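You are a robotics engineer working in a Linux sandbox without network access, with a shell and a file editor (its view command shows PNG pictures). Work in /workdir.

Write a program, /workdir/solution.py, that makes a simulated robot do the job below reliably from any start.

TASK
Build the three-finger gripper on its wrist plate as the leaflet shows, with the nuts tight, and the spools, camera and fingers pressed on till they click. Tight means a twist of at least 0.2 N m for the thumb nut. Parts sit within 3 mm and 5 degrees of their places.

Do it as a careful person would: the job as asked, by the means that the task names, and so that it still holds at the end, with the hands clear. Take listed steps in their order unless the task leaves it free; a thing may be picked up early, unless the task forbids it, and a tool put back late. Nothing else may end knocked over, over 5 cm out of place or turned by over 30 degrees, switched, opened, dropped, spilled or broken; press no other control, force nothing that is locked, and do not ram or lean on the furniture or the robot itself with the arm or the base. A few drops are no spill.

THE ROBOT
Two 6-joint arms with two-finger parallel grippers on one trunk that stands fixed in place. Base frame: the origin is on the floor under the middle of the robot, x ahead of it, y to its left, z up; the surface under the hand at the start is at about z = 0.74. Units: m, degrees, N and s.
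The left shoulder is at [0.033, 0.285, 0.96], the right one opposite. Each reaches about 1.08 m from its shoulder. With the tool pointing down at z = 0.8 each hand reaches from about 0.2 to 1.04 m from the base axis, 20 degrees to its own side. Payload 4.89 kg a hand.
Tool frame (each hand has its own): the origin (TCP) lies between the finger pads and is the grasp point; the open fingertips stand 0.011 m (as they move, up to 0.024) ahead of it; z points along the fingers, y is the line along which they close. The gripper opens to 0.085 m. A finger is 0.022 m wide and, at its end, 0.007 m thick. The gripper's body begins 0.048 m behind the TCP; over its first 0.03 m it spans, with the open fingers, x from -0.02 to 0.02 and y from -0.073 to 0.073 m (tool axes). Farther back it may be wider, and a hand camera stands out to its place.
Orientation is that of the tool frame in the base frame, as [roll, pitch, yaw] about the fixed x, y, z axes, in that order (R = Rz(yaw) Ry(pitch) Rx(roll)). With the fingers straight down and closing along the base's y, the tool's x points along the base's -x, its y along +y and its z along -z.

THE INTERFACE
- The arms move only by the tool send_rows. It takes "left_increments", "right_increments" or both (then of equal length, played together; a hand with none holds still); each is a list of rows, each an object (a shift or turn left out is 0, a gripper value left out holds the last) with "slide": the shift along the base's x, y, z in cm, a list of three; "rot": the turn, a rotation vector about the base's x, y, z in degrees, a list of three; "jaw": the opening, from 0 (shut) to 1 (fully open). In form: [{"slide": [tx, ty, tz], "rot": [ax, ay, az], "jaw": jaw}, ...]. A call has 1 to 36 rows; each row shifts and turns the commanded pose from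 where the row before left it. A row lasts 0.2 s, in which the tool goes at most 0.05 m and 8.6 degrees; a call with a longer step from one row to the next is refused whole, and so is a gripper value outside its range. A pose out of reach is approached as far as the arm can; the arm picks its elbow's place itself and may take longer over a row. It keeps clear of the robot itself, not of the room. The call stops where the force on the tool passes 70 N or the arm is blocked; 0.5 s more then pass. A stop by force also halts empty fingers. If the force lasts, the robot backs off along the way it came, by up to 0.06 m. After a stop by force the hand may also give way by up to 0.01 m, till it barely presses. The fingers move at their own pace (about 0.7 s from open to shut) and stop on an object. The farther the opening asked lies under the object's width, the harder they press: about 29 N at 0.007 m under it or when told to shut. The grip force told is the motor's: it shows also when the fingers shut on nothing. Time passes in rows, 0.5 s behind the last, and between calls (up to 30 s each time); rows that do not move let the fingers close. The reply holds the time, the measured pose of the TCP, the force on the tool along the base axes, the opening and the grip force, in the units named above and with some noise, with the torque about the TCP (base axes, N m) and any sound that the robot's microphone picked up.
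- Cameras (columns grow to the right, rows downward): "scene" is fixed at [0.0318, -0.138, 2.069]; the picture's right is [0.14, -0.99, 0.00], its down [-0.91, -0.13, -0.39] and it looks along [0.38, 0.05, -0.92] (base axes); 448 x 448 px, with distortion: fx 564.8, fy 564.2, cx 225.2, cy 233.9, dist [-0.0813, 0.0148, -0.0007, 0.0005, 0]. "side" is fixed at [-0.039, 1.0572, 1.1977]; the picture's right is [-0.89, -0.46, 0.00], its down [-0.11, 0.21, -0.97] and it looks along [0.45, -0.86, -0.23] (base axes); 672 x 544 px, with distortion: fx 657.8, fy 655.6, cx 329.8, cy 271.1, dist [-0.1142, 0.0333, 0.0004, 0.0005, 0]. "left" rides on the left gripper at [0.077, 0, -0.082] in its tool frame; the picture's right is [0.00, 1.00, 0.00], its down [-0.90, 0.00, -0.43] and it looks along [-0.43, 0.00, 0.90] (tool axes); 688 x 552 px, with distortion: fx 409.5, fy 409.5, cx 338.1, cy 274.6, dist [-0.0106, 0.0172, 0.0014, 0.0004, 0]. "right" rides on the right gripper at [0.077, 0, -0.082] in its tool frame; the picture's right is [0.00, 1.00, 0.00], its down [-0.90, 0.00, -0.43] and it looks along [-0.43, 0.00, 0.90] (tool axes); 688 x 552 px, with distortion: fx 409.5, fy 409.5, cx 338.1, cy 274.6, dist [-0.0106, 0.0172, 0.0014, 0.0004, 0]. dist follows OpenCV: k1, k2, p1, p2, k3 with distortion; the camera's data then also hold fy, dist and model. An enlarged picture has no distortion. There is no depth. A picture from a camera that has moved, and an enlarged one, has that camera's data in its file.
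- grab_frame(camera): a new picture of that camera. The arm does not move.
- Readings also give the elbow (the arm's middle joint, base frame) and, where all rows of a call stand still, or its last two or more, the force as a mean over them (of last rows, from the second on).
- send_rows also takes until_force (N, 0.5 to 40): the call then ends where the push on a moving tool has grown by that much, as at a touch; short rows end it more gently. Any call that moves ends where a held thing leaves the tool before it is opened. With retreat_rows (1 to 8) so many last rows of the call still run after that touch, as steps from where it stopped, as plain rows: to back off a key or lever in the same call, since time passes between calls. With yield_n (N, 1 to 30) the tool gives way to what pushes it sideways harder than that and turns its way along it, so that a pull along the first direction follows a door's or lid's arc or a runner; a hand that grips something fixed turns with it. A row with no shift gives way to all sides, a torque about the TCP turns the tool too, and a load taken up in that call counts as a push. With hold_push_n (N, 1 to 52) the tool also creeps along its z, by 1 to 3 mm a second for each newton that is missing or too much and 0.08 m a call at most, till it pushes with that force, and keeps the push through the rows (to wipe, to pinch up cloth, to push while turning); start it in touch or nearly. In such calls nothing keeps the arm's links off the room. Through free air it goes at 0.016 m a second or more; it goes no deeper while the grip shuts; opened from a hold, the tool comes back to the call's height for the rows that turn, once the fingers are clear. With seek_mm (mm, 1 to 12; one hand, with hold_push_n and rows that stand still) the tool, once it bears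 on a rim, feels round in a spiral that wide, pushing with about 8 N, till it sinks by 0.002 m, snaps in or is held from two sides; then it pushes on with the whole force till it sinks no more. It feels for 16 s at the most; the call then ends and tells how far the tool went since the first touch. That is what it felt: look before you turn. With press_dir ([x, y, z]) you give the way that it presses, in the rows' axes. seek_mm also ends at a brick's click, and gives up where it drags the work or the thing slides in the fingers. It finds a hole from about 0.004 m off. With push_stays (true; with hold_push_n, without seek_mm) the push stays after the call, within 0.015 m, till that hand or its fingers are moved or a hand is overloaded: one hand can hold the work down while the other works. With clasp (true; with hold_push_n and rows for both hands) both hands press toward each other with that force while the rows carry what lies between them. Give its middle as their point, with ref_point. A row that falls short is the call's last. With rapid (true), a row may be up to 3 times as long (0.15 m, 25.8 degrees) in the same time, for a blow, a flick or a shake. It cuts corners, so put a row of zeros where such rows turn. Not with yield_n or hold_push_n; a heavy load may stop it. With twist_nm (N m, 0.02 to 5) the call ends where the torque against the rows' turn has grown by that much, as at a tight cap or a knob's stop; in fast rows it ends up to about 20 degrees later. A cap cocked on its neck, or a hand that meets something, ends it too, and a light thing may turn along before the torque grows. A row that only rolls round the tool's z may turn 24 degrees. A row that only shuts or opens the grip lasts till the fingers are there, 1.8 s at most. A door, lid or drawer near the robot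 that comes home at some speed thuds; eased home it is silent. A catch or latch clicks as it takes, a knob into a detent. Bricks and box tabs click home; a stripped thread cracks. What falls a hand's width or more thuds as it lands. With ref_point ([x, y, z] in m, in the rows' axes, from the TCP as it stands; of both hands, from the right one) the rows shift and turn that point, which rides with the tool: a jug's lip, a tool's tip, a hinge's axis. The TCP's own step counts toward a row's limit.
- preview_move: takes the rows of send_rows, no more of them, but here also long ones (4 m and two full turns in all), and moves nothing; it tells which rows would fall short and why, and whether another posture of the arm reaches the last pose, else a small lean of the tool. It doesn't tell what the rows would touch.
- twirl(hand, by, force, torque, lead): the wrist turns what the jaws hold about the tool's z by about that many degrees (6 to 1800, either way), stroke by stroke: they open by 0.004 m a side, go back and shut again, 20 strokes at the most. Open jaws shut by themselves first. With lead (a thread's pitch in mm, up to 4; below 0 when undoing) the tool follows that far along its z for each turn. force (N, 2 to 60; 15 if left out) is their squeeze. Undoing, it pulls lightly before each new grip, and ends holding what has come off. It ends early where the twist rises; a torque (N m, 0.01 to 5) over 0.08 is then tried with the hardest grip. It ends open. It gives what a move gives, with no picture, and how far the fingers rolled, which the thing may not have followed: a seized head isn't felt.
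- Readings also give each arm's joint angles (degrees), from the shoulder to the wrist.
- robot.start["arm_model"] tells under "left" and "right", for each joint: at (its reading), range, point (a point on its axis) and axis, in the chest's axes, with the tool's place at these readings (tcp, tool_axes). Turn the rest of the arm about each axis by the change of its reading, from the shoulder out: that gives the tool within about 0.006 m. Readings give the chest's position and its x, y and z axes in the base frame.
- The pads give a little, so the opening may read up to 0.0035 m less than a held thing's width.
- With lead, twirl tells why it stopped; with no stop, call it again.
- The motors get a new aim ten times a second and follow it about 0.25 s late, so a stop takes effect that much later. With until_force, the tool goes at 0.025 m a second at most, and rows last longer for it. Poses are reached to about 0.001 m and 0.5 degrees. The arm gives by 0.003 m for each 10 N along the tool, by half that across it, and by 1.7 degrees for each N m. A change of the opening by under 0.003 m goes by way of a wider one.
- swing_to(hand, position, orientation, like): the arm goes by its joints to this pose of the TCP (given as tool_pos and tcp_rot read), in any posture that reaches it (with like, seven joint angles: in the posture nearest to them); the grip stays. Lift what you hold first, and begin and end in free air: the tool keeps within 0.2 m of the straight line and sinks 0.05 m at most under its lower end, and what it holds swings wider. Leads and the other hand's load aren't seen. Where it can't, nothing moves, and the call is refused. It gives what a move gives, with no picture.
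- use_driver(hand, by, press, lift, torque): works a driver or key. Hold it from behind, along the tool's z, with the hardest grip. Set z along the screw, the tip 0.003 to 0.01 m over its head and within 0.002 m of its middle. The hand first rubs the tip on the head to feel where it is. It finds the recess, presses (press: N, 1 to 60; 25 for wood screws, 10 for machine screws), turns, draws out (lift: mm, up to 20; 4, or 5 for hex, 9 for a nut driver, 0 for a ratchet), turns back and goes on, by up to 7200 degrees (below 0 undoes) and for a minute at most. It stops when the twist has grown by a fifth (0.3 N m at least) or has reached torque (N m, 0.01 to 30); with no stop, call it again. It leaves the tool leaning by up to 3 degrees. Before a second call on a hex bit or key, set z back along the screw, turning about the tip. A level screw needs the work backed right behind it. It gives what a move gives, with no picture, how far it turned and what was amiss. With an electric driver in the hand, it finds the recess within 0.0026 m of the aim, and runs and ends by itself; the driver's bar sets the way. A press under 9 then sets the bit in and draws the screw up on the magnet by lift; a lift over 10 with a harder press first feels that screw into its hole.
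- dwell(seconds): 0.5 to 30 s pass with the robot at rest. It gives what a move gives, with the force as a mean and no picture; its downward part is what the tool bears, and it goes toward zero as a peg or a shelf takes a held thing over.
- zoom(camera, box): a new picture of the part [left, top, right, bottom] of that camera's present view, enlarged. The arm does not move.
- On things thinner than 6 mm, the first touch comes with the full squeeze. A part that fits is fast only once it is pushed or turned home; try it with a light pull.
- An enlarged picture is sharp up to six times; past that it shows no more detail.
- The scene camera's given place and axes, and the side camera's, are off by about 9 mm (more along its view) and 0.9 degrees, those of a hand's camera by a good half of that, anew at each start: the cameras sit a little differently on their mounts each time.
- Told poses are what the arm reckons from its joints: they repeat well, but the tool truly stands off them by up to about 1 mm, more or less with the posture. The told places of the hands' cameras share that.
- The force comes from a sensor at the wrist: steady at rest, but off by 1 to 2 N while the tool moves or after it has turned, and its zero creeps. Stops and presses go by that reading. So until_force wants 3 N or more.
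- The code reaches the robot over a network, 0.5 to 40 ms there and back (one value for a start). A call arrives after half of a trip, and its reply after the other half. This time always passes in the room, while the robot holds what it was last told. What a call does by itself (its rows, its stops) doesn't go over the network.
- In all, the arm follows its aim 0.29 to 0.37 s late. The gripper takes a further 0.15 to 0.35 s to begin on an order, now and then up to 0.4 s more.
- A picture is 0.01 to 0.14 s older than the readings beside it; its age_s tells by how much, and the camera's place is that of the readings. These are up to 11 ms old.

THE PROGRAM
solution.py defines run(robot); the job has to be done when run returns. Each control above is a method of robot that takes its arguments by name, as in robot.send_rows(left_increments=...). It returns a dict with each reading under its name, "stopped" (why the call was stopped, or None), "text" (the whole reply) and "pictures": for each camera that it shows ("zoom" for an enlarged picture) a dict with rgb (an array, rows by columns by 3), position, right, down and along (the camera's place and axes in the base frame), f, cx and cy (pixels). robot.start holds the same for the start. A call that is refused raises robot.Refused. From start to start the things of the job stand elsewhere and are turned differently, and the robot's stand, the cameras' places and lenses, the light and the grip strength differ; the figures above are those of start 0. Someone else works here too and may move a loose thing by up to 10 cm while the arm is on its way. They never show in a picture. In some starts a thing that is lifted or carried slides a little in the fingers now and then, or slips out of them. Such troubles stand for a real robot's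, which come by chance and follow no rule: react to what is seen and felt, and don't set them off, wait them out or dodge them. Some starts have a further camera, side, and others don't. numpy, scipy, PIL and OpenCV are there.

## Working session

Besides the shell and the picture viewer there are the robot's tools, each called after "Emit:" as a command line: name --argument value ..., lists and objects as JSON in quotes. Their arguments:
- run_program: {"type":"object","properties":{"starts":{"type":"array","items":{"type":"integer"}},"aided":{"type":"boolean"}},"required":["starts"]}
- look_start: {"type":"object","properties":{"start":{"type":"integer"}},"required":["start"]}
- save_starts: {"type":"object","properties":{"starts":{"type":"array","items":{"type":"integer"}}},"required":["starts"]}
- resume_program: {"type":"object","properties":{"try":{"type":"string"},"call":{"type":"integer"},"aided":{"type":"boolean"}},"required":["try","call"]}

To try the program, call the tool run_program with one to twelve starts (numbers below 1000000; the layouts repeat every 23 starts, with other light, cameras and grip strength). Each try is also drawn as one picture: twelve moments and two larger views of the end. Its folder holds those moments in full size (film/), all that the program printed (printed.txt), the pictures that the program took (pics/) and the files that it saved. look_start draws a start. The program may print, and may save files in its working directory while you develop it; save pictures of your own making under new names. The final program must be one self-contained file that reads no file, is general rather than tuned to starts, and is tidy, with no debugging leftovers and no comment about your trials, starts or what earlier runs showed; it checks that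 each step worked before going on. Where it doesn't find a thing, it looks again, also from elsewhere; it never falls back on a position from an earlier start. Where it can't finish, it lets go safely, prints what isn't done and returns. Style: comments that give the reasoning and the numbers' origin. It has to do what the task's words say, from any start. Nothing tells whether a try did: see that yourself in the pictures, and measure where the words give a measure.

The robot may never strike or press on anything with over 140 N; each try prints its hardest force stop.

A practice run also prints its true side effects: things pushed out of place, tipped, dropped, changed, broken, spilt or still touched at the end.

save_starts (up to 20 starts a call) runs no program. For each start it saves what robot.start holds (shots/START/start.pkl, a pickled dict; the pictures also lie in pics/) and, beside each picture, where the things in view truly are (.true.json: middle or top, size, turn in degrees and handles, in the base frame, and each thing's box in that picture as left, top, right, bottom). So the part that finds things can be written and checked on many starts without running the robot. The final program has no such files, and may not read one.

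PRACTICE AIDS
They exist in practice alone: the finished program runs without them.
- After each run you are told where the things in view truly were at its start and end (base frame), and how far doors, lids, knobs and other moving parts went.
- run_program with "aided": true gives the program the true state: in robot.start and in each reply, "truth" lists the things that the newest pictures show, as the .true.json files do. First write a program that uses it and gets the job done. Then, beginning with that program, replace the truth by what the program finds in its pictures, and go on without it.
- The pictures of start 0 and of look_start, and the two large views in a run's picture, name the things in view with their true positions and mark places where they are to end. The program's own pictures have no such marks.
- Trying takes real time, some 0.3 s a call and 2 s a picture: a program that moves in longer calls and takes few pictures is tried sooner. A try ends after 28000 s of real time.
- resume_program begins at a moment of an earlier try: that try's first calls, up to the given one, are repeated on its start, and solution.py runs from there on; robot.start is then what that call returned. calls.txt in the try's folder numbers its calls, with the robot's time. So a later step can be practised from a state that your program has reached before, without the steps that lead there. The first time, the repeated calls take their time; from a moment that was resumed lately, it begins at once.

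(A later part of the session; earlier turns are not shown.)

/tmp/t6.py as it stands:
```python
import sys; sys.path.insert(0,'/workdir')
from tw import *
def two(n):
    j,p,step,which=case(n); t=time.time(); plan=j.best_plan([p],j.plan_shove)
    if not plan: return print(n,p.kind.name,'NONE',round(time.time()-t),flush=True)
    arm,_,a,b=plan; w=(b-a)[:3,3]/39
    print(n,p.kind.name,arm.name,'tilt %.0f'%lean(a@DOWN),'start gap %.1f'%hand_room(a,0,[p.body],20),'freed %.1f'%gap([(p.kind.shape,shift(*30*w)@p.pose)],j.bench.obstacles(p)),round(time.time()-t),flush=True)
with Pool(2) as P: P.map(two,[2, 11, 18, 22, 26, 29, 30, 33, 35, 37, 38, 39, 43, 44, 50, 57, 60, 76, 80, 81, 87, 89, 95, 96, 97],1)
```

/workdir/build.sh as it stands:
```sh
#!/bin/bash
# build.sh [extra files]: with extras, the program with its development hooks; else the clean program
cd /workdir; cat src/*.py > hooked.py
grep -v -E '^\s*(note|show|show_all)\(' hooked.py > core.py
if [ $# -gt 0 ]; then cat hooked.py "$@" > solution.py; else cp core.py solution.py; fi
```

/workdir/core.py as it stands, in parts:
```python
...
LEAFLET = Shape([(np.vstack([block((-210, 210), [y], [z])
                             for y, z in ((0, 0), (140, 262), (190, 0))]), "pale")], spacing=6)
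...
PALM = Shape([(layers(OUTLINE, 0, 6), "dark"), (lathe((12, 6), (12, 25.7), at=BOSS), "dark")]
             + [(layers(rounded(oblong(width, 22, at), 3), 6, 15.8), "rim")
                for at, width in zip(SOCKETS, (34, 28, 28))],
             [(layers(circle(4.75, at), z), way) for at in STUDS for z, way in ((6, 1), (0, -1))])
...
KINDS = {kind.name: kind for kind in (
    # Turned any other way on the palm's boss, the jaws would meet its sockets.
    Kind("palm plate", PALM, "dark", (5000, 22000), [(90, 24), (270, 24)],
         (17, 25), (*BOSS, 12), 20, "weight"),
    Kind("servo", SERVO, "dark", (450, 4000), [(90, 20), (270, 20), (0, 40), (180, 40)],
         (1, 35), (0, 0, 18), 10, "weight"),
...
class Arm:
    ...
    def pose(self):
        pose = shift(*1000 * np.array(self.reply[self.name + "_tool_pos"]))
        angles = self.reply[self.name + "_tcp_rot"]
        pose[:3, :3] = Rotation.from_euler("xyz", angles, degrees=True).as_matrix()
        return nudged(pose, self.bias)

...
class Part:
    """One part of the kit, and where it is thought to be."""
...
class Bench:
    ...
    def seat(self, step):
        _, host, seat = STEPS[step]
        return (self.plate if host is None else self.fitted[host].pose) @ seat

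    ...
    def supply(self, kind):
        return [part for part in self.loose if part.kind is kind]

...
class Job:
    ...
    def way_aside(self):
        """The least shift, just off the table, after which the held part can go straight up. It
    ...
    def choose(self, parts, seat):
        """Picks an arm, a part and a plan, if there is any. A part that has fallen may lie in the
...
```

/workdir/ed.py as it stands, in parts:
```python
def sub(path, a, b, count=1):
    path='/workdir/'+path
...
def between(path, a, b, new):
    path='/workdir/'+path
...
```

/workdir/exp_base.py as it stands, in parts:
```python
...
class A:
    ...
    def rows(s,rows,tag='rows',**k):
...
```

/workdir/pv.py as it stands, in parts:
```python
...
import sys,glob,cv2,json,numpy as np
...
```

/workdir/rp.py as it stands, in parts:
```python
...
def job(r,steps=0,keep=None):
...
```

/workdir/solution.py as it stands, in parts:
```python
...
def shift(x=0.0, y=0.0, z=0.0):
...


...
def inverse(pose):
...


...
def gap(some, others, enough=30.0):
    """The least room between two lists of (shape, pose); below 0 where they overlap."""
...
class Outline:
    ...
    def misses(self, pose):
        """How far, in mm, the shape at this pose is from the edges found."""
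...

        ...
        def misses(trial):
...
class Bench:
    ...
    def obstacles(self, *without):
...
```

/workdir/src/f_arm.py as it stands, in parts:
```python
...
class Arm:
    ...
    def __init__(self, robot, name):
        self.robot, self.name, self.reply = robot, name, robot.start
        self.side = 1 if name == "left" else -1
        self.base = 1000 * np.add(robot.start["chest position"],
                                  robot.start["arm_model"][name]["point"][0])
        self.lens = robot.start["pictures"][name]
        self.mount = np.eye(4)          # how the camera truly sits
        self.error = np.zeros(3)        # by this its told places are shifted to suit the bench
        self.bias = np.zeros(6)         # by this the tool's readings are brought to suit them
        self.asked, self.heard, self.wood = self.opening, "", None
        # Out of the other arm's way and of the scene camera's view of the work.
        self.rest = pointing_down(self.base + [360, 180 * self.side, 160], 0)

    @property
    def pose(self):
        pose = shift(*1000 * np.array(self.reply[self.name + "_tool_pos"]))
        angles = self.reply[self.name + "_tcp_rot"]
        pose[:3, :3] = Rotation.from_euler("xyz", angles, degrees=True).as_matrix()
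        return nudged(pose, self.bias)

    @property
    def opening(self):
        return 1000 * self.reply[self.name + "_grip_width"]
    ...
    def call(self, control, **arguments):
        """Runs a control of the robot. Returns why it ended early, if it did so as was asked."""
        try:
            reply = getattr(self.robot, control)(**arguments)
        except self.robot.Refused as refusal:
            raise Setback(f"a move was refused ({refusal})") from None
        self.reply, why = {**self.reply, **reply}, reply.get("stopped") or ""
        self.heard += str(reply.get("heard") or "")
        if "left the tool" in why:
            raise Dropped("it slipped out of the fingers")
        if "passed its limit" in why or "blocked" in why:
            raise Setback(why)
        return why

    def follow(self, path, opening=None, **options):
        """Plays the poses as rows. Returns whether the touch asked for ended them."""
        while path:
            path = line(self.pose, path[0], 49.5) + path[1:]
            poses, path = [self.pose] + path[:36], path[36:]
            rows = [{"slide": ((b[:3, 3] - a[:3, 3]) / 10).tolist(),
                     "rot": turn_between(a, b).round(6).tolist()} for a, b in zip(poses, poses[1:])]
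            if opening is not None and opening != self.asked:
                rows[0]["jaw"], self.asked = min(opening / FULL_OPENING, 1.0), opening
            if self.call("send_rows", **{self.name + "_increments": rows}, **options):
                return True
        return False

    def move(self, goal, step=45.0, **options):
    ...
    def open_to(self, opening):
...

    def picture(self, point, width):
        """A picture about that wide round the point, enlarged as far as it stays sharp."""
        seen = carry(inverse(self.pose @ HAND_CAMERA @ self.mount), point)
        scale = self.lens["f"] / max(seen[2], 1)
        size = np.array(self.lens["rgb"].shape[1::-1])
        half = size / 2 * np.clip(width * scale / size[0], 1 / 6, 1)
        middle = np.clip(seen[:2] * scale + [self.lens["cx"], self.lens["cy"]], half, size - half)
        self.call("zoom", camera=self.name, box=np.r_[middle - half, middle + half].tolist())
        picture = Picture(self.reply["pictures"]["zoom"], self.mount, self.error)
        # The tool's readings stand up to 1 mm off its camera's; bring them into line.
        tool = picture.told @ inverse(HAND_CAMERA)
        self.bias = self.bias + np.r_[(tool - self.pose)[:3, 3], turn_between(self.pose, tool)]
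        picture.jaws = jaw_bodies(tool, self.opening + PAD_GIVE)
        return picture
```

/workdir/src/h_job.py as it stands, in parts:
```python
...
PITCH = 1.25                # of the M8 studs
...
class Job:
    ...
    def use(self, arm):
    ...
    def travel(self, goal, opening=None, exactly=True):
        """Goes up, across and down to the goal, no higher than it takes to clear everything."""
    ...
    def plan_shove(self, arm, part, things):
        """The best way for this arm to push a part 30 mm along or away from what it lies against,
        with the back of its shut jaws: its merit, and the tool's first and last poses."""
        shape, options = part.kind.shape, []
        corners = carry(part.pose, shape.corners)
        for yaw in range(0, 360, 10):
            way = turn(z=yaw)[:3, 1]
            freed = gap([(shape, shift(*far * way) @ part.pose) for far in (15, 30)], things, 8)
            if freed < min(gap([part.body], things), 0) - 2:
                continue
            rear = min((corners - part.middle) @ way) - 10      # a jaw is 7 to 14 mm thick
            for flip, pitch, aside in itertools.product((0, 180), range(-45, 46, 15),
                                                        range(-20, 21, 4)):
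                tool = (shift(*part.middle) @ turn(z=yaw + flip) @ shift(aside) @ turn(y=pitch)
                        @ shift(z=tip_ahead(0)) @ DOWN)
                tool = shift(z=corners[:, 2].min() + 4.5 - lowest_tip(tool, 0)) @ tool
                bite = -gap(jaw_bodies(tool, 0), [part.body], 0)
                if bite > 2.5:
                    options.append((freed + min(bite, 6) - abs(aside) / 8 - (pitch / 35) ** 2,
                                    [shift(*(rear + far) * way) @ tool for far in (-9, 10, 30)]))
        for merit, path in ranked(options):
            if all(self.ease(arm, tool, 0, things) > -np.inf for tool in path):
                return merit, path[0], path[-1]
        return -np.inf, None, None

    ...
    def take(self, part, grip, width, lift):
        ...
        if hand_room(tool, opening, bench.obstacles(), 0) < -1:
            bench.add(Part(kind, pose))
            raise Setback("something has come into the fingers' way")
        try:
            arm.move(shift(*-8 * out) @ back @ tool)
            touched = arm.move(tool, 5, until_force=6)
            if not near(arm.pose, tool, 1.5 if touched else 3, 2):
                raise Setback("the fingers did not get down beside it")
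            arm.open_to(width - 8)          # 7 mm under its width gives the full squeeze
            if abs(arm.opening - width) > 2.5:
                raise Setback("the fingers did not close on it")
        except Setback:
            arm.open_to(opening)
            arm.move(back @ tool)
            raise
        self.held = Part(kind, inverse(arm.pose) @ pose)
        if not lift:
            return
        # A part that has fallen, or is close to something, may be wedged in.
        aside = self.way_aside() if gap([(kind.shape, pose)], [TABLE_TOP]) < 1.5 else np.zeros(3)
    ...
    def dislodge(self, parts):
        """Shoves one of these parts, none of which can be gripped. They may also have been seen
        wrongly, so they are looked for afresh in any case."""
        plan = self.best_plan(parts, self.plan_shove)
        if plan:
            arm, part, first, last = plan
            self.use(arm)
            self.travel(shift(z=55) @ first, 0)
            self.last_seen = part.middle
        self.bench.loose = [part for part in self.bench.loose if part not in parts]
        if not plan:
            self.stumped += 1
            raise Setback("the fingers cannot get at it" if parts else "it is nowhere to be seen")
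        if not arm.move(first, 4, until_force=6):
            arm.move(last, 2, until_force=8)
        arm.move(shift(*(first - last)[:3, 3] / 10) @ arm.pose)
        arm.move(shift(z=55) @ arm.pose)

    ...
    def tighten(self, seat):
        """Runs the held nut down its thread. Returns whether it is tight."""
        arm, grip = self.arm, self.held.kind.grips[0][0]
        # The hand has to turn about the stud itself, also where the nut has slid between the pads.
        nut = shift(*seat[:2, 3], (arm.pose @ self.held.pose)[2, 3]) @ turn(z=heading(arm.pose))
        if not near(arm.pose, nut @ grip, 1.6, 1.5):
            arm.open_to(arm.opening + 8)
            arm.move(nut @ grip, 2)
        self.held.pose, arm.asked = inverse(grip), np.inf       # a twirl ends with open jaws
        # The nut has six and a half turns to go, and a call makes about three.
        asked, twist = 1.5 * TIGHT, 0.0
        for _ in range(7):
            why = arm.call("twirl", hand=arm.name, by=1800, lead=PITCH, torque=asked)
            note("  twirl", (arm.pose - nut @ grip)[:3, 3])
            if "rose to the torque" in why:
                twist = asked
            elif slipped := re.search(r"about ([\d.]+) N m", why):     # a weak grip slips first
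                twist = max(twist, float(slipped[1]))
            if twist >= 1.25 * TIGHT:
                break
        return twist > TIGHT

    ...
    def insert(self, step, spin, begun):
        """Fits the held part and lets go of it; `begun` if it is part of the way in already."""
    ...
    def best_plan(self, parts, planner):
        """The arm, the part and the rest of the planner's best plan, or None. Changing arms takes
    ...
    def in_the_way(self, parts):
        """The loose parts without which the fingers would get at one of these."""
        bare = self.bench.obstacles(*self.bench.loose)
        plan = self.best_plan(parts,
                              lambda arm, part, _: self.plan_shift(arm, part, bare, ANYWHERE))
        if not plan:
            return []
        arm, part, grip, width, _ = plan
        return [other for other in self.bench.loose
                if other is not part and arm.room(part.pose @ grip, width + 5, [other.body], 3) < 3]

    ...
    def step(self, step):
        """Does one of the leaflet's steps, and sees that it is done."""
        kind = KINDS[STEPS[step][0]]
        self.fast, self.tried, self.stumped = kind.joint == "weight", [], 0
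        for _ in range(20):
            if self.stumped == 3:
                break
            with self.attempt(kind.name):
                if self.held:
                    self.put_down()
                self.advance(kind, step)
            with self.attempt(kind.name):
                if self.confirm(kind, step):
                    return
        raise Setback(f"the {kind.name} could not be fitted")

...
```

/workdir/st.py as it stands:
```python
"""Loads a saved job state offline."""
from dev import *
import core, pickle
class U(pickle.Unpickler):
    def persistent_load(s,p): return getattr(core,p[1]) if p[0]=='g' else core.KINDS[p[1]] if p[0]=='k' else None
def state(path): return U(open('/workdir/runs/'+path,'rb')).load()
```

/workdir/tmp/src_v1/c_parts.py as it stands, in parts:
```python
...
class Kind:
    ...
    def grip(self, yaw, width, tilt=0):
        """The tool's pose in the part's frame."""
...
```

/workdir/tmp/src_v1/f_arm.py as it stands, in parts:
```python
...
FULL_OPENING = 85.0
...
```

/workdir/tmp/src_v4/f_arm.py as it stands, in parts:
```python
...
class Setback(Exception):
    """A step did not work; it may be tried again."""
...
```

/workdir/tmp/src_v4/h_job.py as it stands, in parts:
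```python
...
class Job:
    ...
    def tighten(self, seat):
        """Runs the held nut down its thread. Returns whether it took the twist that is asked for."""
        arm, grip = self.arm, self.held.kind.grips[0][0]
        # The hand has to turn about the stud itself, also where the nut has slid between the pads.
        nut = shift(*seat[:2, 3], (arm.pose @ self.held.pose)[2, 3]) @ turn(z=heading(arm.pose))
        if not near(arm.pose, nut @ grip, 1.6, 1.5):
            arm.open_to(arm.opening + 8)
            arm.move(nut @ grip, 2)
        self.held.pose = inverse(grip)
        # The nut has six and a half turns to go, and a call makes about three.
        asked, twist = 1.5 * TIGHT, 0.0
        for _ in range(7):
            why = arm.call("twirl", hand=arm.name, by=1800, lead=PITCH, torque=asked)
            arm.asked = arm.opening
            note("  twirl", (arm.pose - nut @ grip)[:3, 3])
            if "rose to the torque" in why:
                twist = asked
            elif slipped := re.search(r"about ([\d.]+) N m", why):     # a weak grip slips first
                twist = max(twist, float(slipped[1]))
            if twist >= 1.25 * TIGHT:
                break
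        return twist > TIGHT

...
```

View /workdir/tmp/m.png

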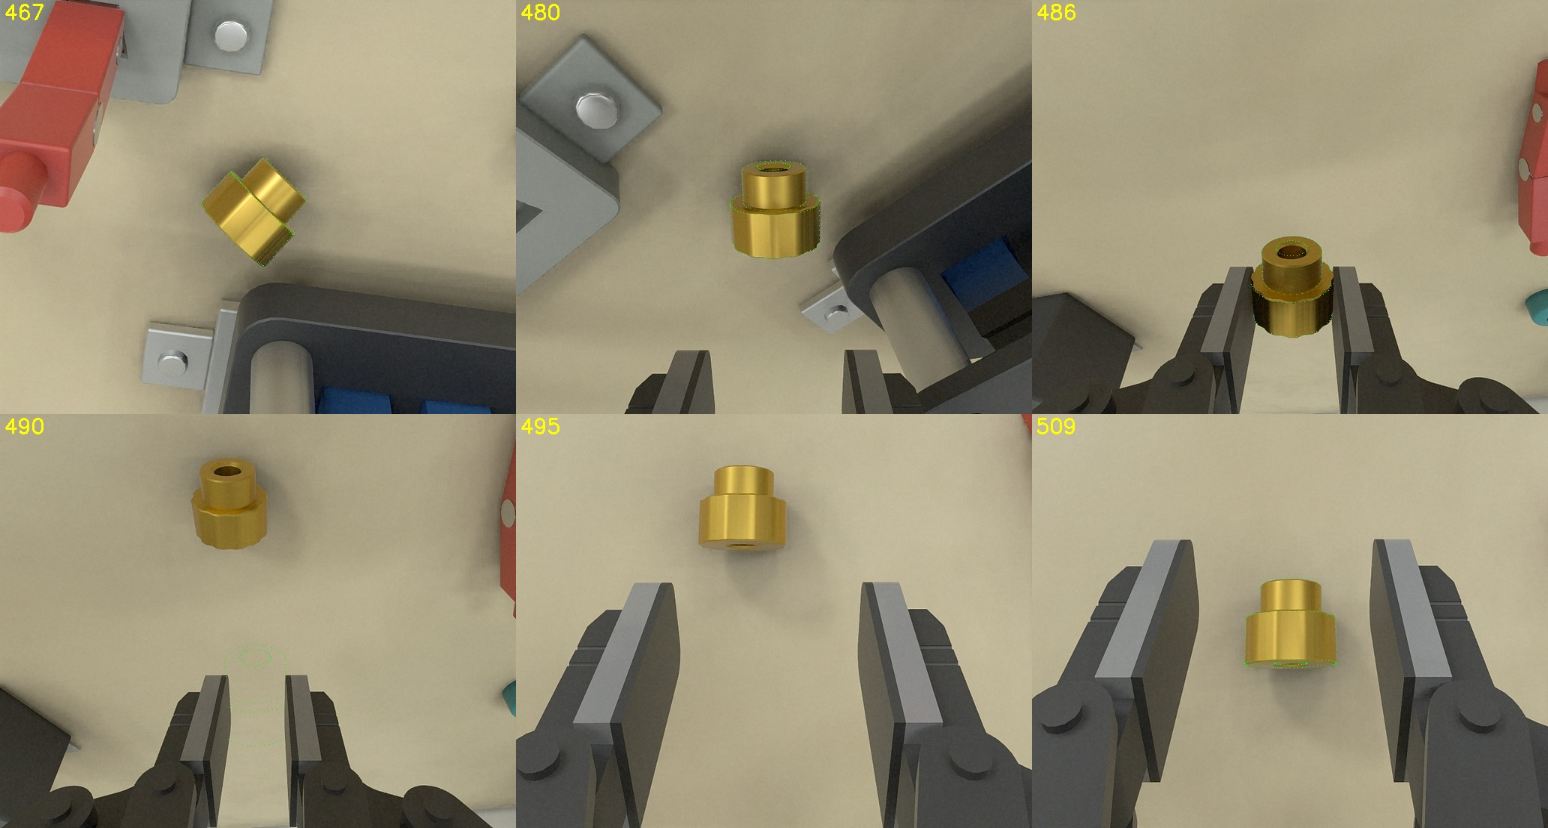

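```bash
cd /workdir && cat > /tmp/e3.py <<'EOF'
import sys; sys.path.insert(0,'/workdir')
from ed import *
H='src/h_job.py'; A='src/f_arm.py'
between(A,'''    @property
    def gripping''','''    @property
    def lift''','')
sub(A,'''        self.asked, self.heard, self.wood = self.opening, "", None
''','''        self.asked, self.gripping = self.opening, False
        self.heard, self.wood = "", None
''')
sub(A,'''        if "left the tool" in why:
''','''        # A part that slips out as a call ends is not reported, but the jaws close up.
        emptied = self.gripping and self.opening < self.asked + 2
        if emptied or "left the tool" in why:
            self.gripping &= not emptied
''')
sub(A,'''                rows[0]["jaw"], self.asked = min(opening / FULL_OPENING, 1.0), opening
''','''                rows[0]["jaw"] = min(opening / FULL_OPENING, 1.0)
                self.asked, self.gripping = opening, False
''')
sub(A,'''    def picture(self''','''    def grip(self, width):
        self.open_to(width - 8)         # 7 mm under its width gives the full squeeze
        if abs(self.opening - width) > 2.5:
            raise Setback("the fingers did not close on it")
        self.gripping = True

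    def twirl(self, lead, torque):
        """Screws in by about three turns, and ends with open jaws. Returns why it stopped."""
        self.asked, self.gripping = None, False
        return self.call("twirl", hand=self.name, by=1800, lead=lead, torque=torque)

    def picture(self''')
sub(H,'''            arm.open_to(width - 8)          # 7 mm under its width gives the full squeeze
            if abs(arm.opening - width) > 2.5:
                raise Setback("the fingers did not close on it")
''','''            arm.grip(width)
''')
sub(H,'''        self.held.pose, arm.asked = inverse(grip), np.inf       # a twirl ends with open jaws
        # The nut has six and a half turns to go, and a call makes about three.
''','''        self.held.pose = inverse(grip)
        # The nut has six and a half turns to go, and doesn't always keep up with the fingers.
''')
sub(H,'''arm.call("twirl", hand=arm.name, by=1800, lead=PITCH, torque=asked)''','''arm.twirl(PITCH, asked)''')
sub(H,'''            freed = gap([(shape, shift(*far * way) @ part.pose) for far in (15, 30)], things, 8)
            if freed < min(gap([part.body], things), 0) - 2:
                continue
''','''            gaps = [gap([(shape, shift(*far * way) @ part.pose)], things) for far in (0, 15, 30)]
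            if min(gaps[1:]) < min(gaps[0], 0) - 2:
                continue
''')
sub(H,'''options.append((freed + min(bite, 6) - abs(aside) / 8 - (pitch / 35) ** 2,''','''options.append((gaps[2] / 2 + min(bite, 6) - abs(aside) / 8 - (pitch / 35) ** 2,''')
sub(H,'''        """The loose parts without which the fingers would get at one of these."""
        bare = self.bench.obstacles(*self.bench.loose)
''','''        """The loose parts without which the jaws would get at one of these. A finger is taken out
        of its rack for that only after two shoves in vain."""
        movable = [other for other in self.bench.loose
                   if self.stumped >= 2 or not (other.kind.top_heavy and other.standing)]
        bare = self.bench.obstacles(*movable, *parts)
''')
sub(H,'''        return [other for other in self.bench.loose
                if other is not part and arm.room''','''        return [other for other in movable
                if other is not part and arm.room''')
between(H,'''        plan = self.best_plan(parts, self.plan_shove)
''','''        if not arm.move(first, 4''','''        plan = self.best_plan(parts, self.plan_shove)
        self.stumped += 1
        try:
            if not plan:
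                raise Setback("the jaws cannot get at it" if parts else "it is nowhere to be seen")
            arm, part, first, last = plan
            self.use(arm)
            self.travel(shift(z=55) @ first, 0)
        finally:
            self.bench.loose = [other for other in self.bench.loose if other not in parts]
        self.last_seen = part.middle
''')
sub(H,'''            if self.stumped == 3:
''','''            if self.stumped == 5 or self.misses[kind] > 3:
''')
EOF
python /tmp/e3.py && ./build.sh && awk 'length>100' solution.py; python -m pyflakes solution.py 2>&1 | head; grep -n "asked\|gripping\|misses\[" solution.py; sed -n '/    def take/,/    def put_down/p' solution.py; sed -i 's/P.map(two,.*/P.map(two,[2,26,44,76],1)/' /tmp/t6.py; OMP_NUM_THREADS=1 timeout 60 python /tmp/t6.py; OMP_NUM_THREADS=1 timeout 100 python /tmp/t5.py
```

```text
python3.13: No module named pyflakes
832:        self.asked, self.gripping = self.opening, False
905:        """Runs a control of the robot. Returns why it ended early, if it did so as was asked."""
913:        emptied = self.gripping and self.opening < self.asked + 2
915:            self.gripping &= not emptied
922:        """Plays the poses as rows. Returns whether the touch asked for ended them."""
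928:            if opening is not None and opening != self.asked:
930:                self.asked, self.gripping = opening, False
952:        self.gripping = True
956:        self.asked, self.gripping = None, False
1454:        bench, examined, swing = self.bench, [], (0, 45, -45)[self.misses[kind] % 3]
1459:                likely = count > 1 or self.misses[kind] or length((spot - self.last_seen)[:2]) < 120
1464:                        self.misses[kind] = 0
1466:        self.misses[kind] += 1
1516:        """How good a pose is for gripping or letting go: room counts most, a straight wrist a
1706:        if arm.gripping:
1796:        asked, twist = 1.5 * TIGHT, 0.0
1798:            why = arm.twirl(PITCH, asked)
1800:                twist = asked
1881:        if bench.surplus(kind) < 0 and not (self.misses[kind] and bench.supply(kind)):
1913:            if self.held and (isinstance(why, Dropped) or not self.arm.gripping):
1922:            if self.stumped == 5 or self.misses[kind] > 3:
    def take(self, part, grip, width, lift):
        """Grips a part. With `lift`, it is also gently drawn free if need be."""
        arm, bench, kind = self.arm, self.bench, part.kind
        tool = part.pose @ grip
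        self.taken_from = self.last_seen = part.middle
        self.tried.append(tool)
        opening = widest(tool, width, bench.obstacles(part))
        top = max(carry(part.pose, kind.shape.corners)[:, 2].max(), TABLE + SERVO.height - 3)
        out = way_out(tool)
        back = shift(*out * (top + CLEARANCE - lowest_tip(tool, width)) / out[2])
        self.travel(back @ tool, opening)

        # It may have been moved meanwhile, so it is looked at once more.
        picture = arm.picture(part.middle, 2.2 * kind.shape.radius + 110)
        bench.notice(picture, arm.wood, lambda other: other.kind is kind and not part.standing)
        same = [other for other in bench.supply(kind) if other.is_at(part.pose, 6, 8)]
        bench.loose = [other for other in bench.loose if other not in same]
        if same and same[0] is not part:
            pose = same[0].pose
        else:
            # It lies, shows against something else or has been knocked, so its edges must tell.
            pose, support = fit([picture], *part.body, [1.5, 1.5, 0, 0, 0, 2], 0,
                                bench.obstacles(), reaches=(2.5, 1.5, 0.8, 0.5))
            examined = same and (len(self.tried) > 1 or not part.standing)
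            if support < (0.4 if examined else 0.75):
                raise Setback("it is not where it was seen")
        tool = pose @ grip
        if hand_room(tool, opening, bench.obstacles(), 0) < -1:
            bench.add(Part(kind, pose))
            raise Setback("something has come into the fingers' way")
        try:
            arm.move(shift(*-8 * out) @ back @ tool)
            touched = arm.move(tool, 5, until_force=6)
            if not near(arm.pose, tool, 1.5 if touched else 3, 2):
                raise Setback("the fingers did not get down beside it")
            arm.grip(width)
        except Setback:
            arm.open_to(opening)
            arm.move(back @ tool)
            raise
        self.held = Part(kind, inverse(arm.pose) @ pose)
        if not lift:
            return
        # A part that has fallen, or is close to something, may be wedged in.
        aside = self.way_aside() if gap([(kind.shape, pose)], [TABLE_TOP]) < 1.5 else np.zeros(3)
        free = shift(*aside) @ arm.pose
        if (aside.any() or not part.standing) and arm.follow(
                line(arm.pose, free, 5) + [free] * 2 + line(free, back @ free, 5), until_force=12):
            self.let_go()
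            raise Setback("it is stuck")

    def way_aside(self):
        """The least shift, just off the table, after which the held part can go straight up. It
        may reach under the rim of the wrist plate, which overhangs its clamp."""
        arm, things = self.arm, self.bench.obstacles()
        shape, pose = self.held.kind.shape, arm.pose @ self.held.pose
        rings = [layers(circle(radius, corners=24), 1) for radius in range(3, 46, 3)]
        for way in np.vstack([np.zeros(3)] + rings):
            if all(gap([(shape, shift(*way + z * UP) @ pose)], things, 2.5) >= 2.5
                   for z in (10, 0, 20, 30)):
                if arm.room(shift(*way) @ arm.pose, arm.opening, things, 1) >= 1:
                    return way
        return np.zeros(3)

    def let_go(self):
        """Opens the jaws and draws them off the part."""
        arm, part = self.arm, Part(self.held.kind, self.arm.pose @ self.held.pose)
        self.held, self.last_seen = None, part.middle
        if arm.gripping:
            arm.open_to(widest(arm.pose, arm.opening, self.bench.obstacles()))
        out = way_out(arm.pose)
        tips = carry(arm.pose, [(x, 0, tip_ahead(arm.opening)) for x in (-11, 11)])
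        way = max(carry(part.pose, part.kind.shape.corners) @ out) - min(tips @ out) + CLEARANCE
        arm.move(shift(*way * out) @ arm.pose, 20)

    def dislodge(self, parts):
        """Shoves one of these parts, none of which can be gripped. They may also have been seen
        wrongly, so they are looked for afresh in any case."""
        plan = self.best_plan(parts, self.plan_shove)
        self.stumped += 1
        try:
            if not plan:
                raise Setback("the jaws cannot get at it" if parts else "it is nowhere to be seen")
            arm, part, first, last = plan
            self.use(arm)
            self.travel(shift(z=55) @ first, 0)
        finally:
            self.bench.loose = [other for other in self.bench.loose if other not in parts]
        self.last_seen = part.middle
        if not arm.move(first, 4, until_force=6):
            arm.move(last, 2, until_force=8)
        arm.move(shift(*(first - last)[:3, 3] / 10) @ arm.pose)
        arm.move(shift(z=55) @ arm.pose)

    def put_down(self):
2 finger right tilt 15 start gap 11.3 freed 16.9 17
44 thumb right tilt 15 start gap 5.0 freed 11.1 4
76 thumb nut right tilt 0 start gap 7.1 freed 17.9 11
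26 finger tip right tilt 30 start gap 8.0 freed 25.5 34
019_start12 0.26083035995903353
019_start7 0.4091994115447766
[(3, array([ 530.6 , -282.98,  751.  ])), (3, array([ 536.77, -202.81,  806.  ])), (3, array([ 536.97, -232.86,  806.  ])), (3, array([ 544.01, -195.81,  806.  ])), (3, array([ 544.22, -225.87,  806.  ])), (3, array([ 544.89, -238.45,  806.  ])), (3, array([ 544.65, -208.6 ,  806.  ])), (2, array([ 544.55, -271.07,  764.37])), (2, array([ 513.83, -296.02,  751.  ])), (2, array([ 554.98, -264.49,  779.58])), (2, array([ 517.49, -270.26,  764.37])), (1, array([ 430.21, -384.7 ,  791.97])), (1, array([ 430.2 , -329.14,  787.49])), (1, array([ 297.82, -509.36,  751.  ])), (1, array([ 556.31, -128.83,  764.37])), (1, array([ 544.04, -166.02,  806.01])), (1, array([ 441.08, -346.95,  804.9 ])), (1, array([ 435.52, -306.45,  780.59])), (1, array([ 446.19, -395.9 ,  766.5 ]))]
(139, 141, 143) [ 536.86 -202.77  805.83] 0.0 [ 536.86 -202.77  826.83] 0.0
(145, 147, 149) [ 545.06 -238.17  805.93] 0.0 [ 545.06 -238.17  826.93] 0.0
(151, 153, 155) [ 530.63 -282.99  751.04] 1.7724230387306321 [ 519.66 -279.33  761.  ] 8.537736462515939e-07
(157, 159, 161) [ 554.74 -264.45  779.81] 0.0 [ 554.74 -264.45  800.81] 0.0
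(217, 219, 221) [ 496.42 -271.68  751.78] 1.6433063912850674 [ 519.55 -279.62  761.  ] 180.0
131 [0.81 0.89 1.13] [-0.1   0.    0.24]
151 [0.82 0.9  1.11] [-0.1   0.    0.21]
217 [0.86 0.95 1.16] [-0.1  0.   0.2]
```

```bash
cd /workdir && cat > /tmp/t7.py <<'EOF'
import sys,time; sys.path.insert(0,'/workdir')
from rp import *
r=sys.argv[1]
j=job(r,9); b=j.bench; k=KINDS['palm plate']
arm,part,grip,w,spin=j.choose(b.supply(k),b.seat(9)); j.arm=arm; b.loose.remove(part); tool=part.pose@grip
arm.bias=np.zeros(6); arm.reply={**arm.reply,arm.name+'_grip_width':w/1000,arm.name+'_tool_pos':tool[:3,3]/1000,arm.name+'_tcp_rot':Rotation.from_matrix(tool[:3,:3]).as_euler('xyz',degrees=True)}
j.held=Part(k,inverse(grip)); t=time.time(); a=j.way_aside(); print(r,a,time.time()-t,gap([(PALM,shift(*a)@part.pose)],[(LEAFLET,b.leaflet)]))
EOF
(OMP_NUM_THREADS=1 timeout 100 python /tmp/t7.py 22_19 & OMP_NUM_THREADS=1 timeout 100 python /tmp/t7.py 22_101; wait); cmp core.py solution.py
```

```text
22_19 [15.  0.  1.] 0.47524380683898926 18.371070078072435
22_101 [18.  0.  1.] 0.5677199363708496 17.080467546893274
```

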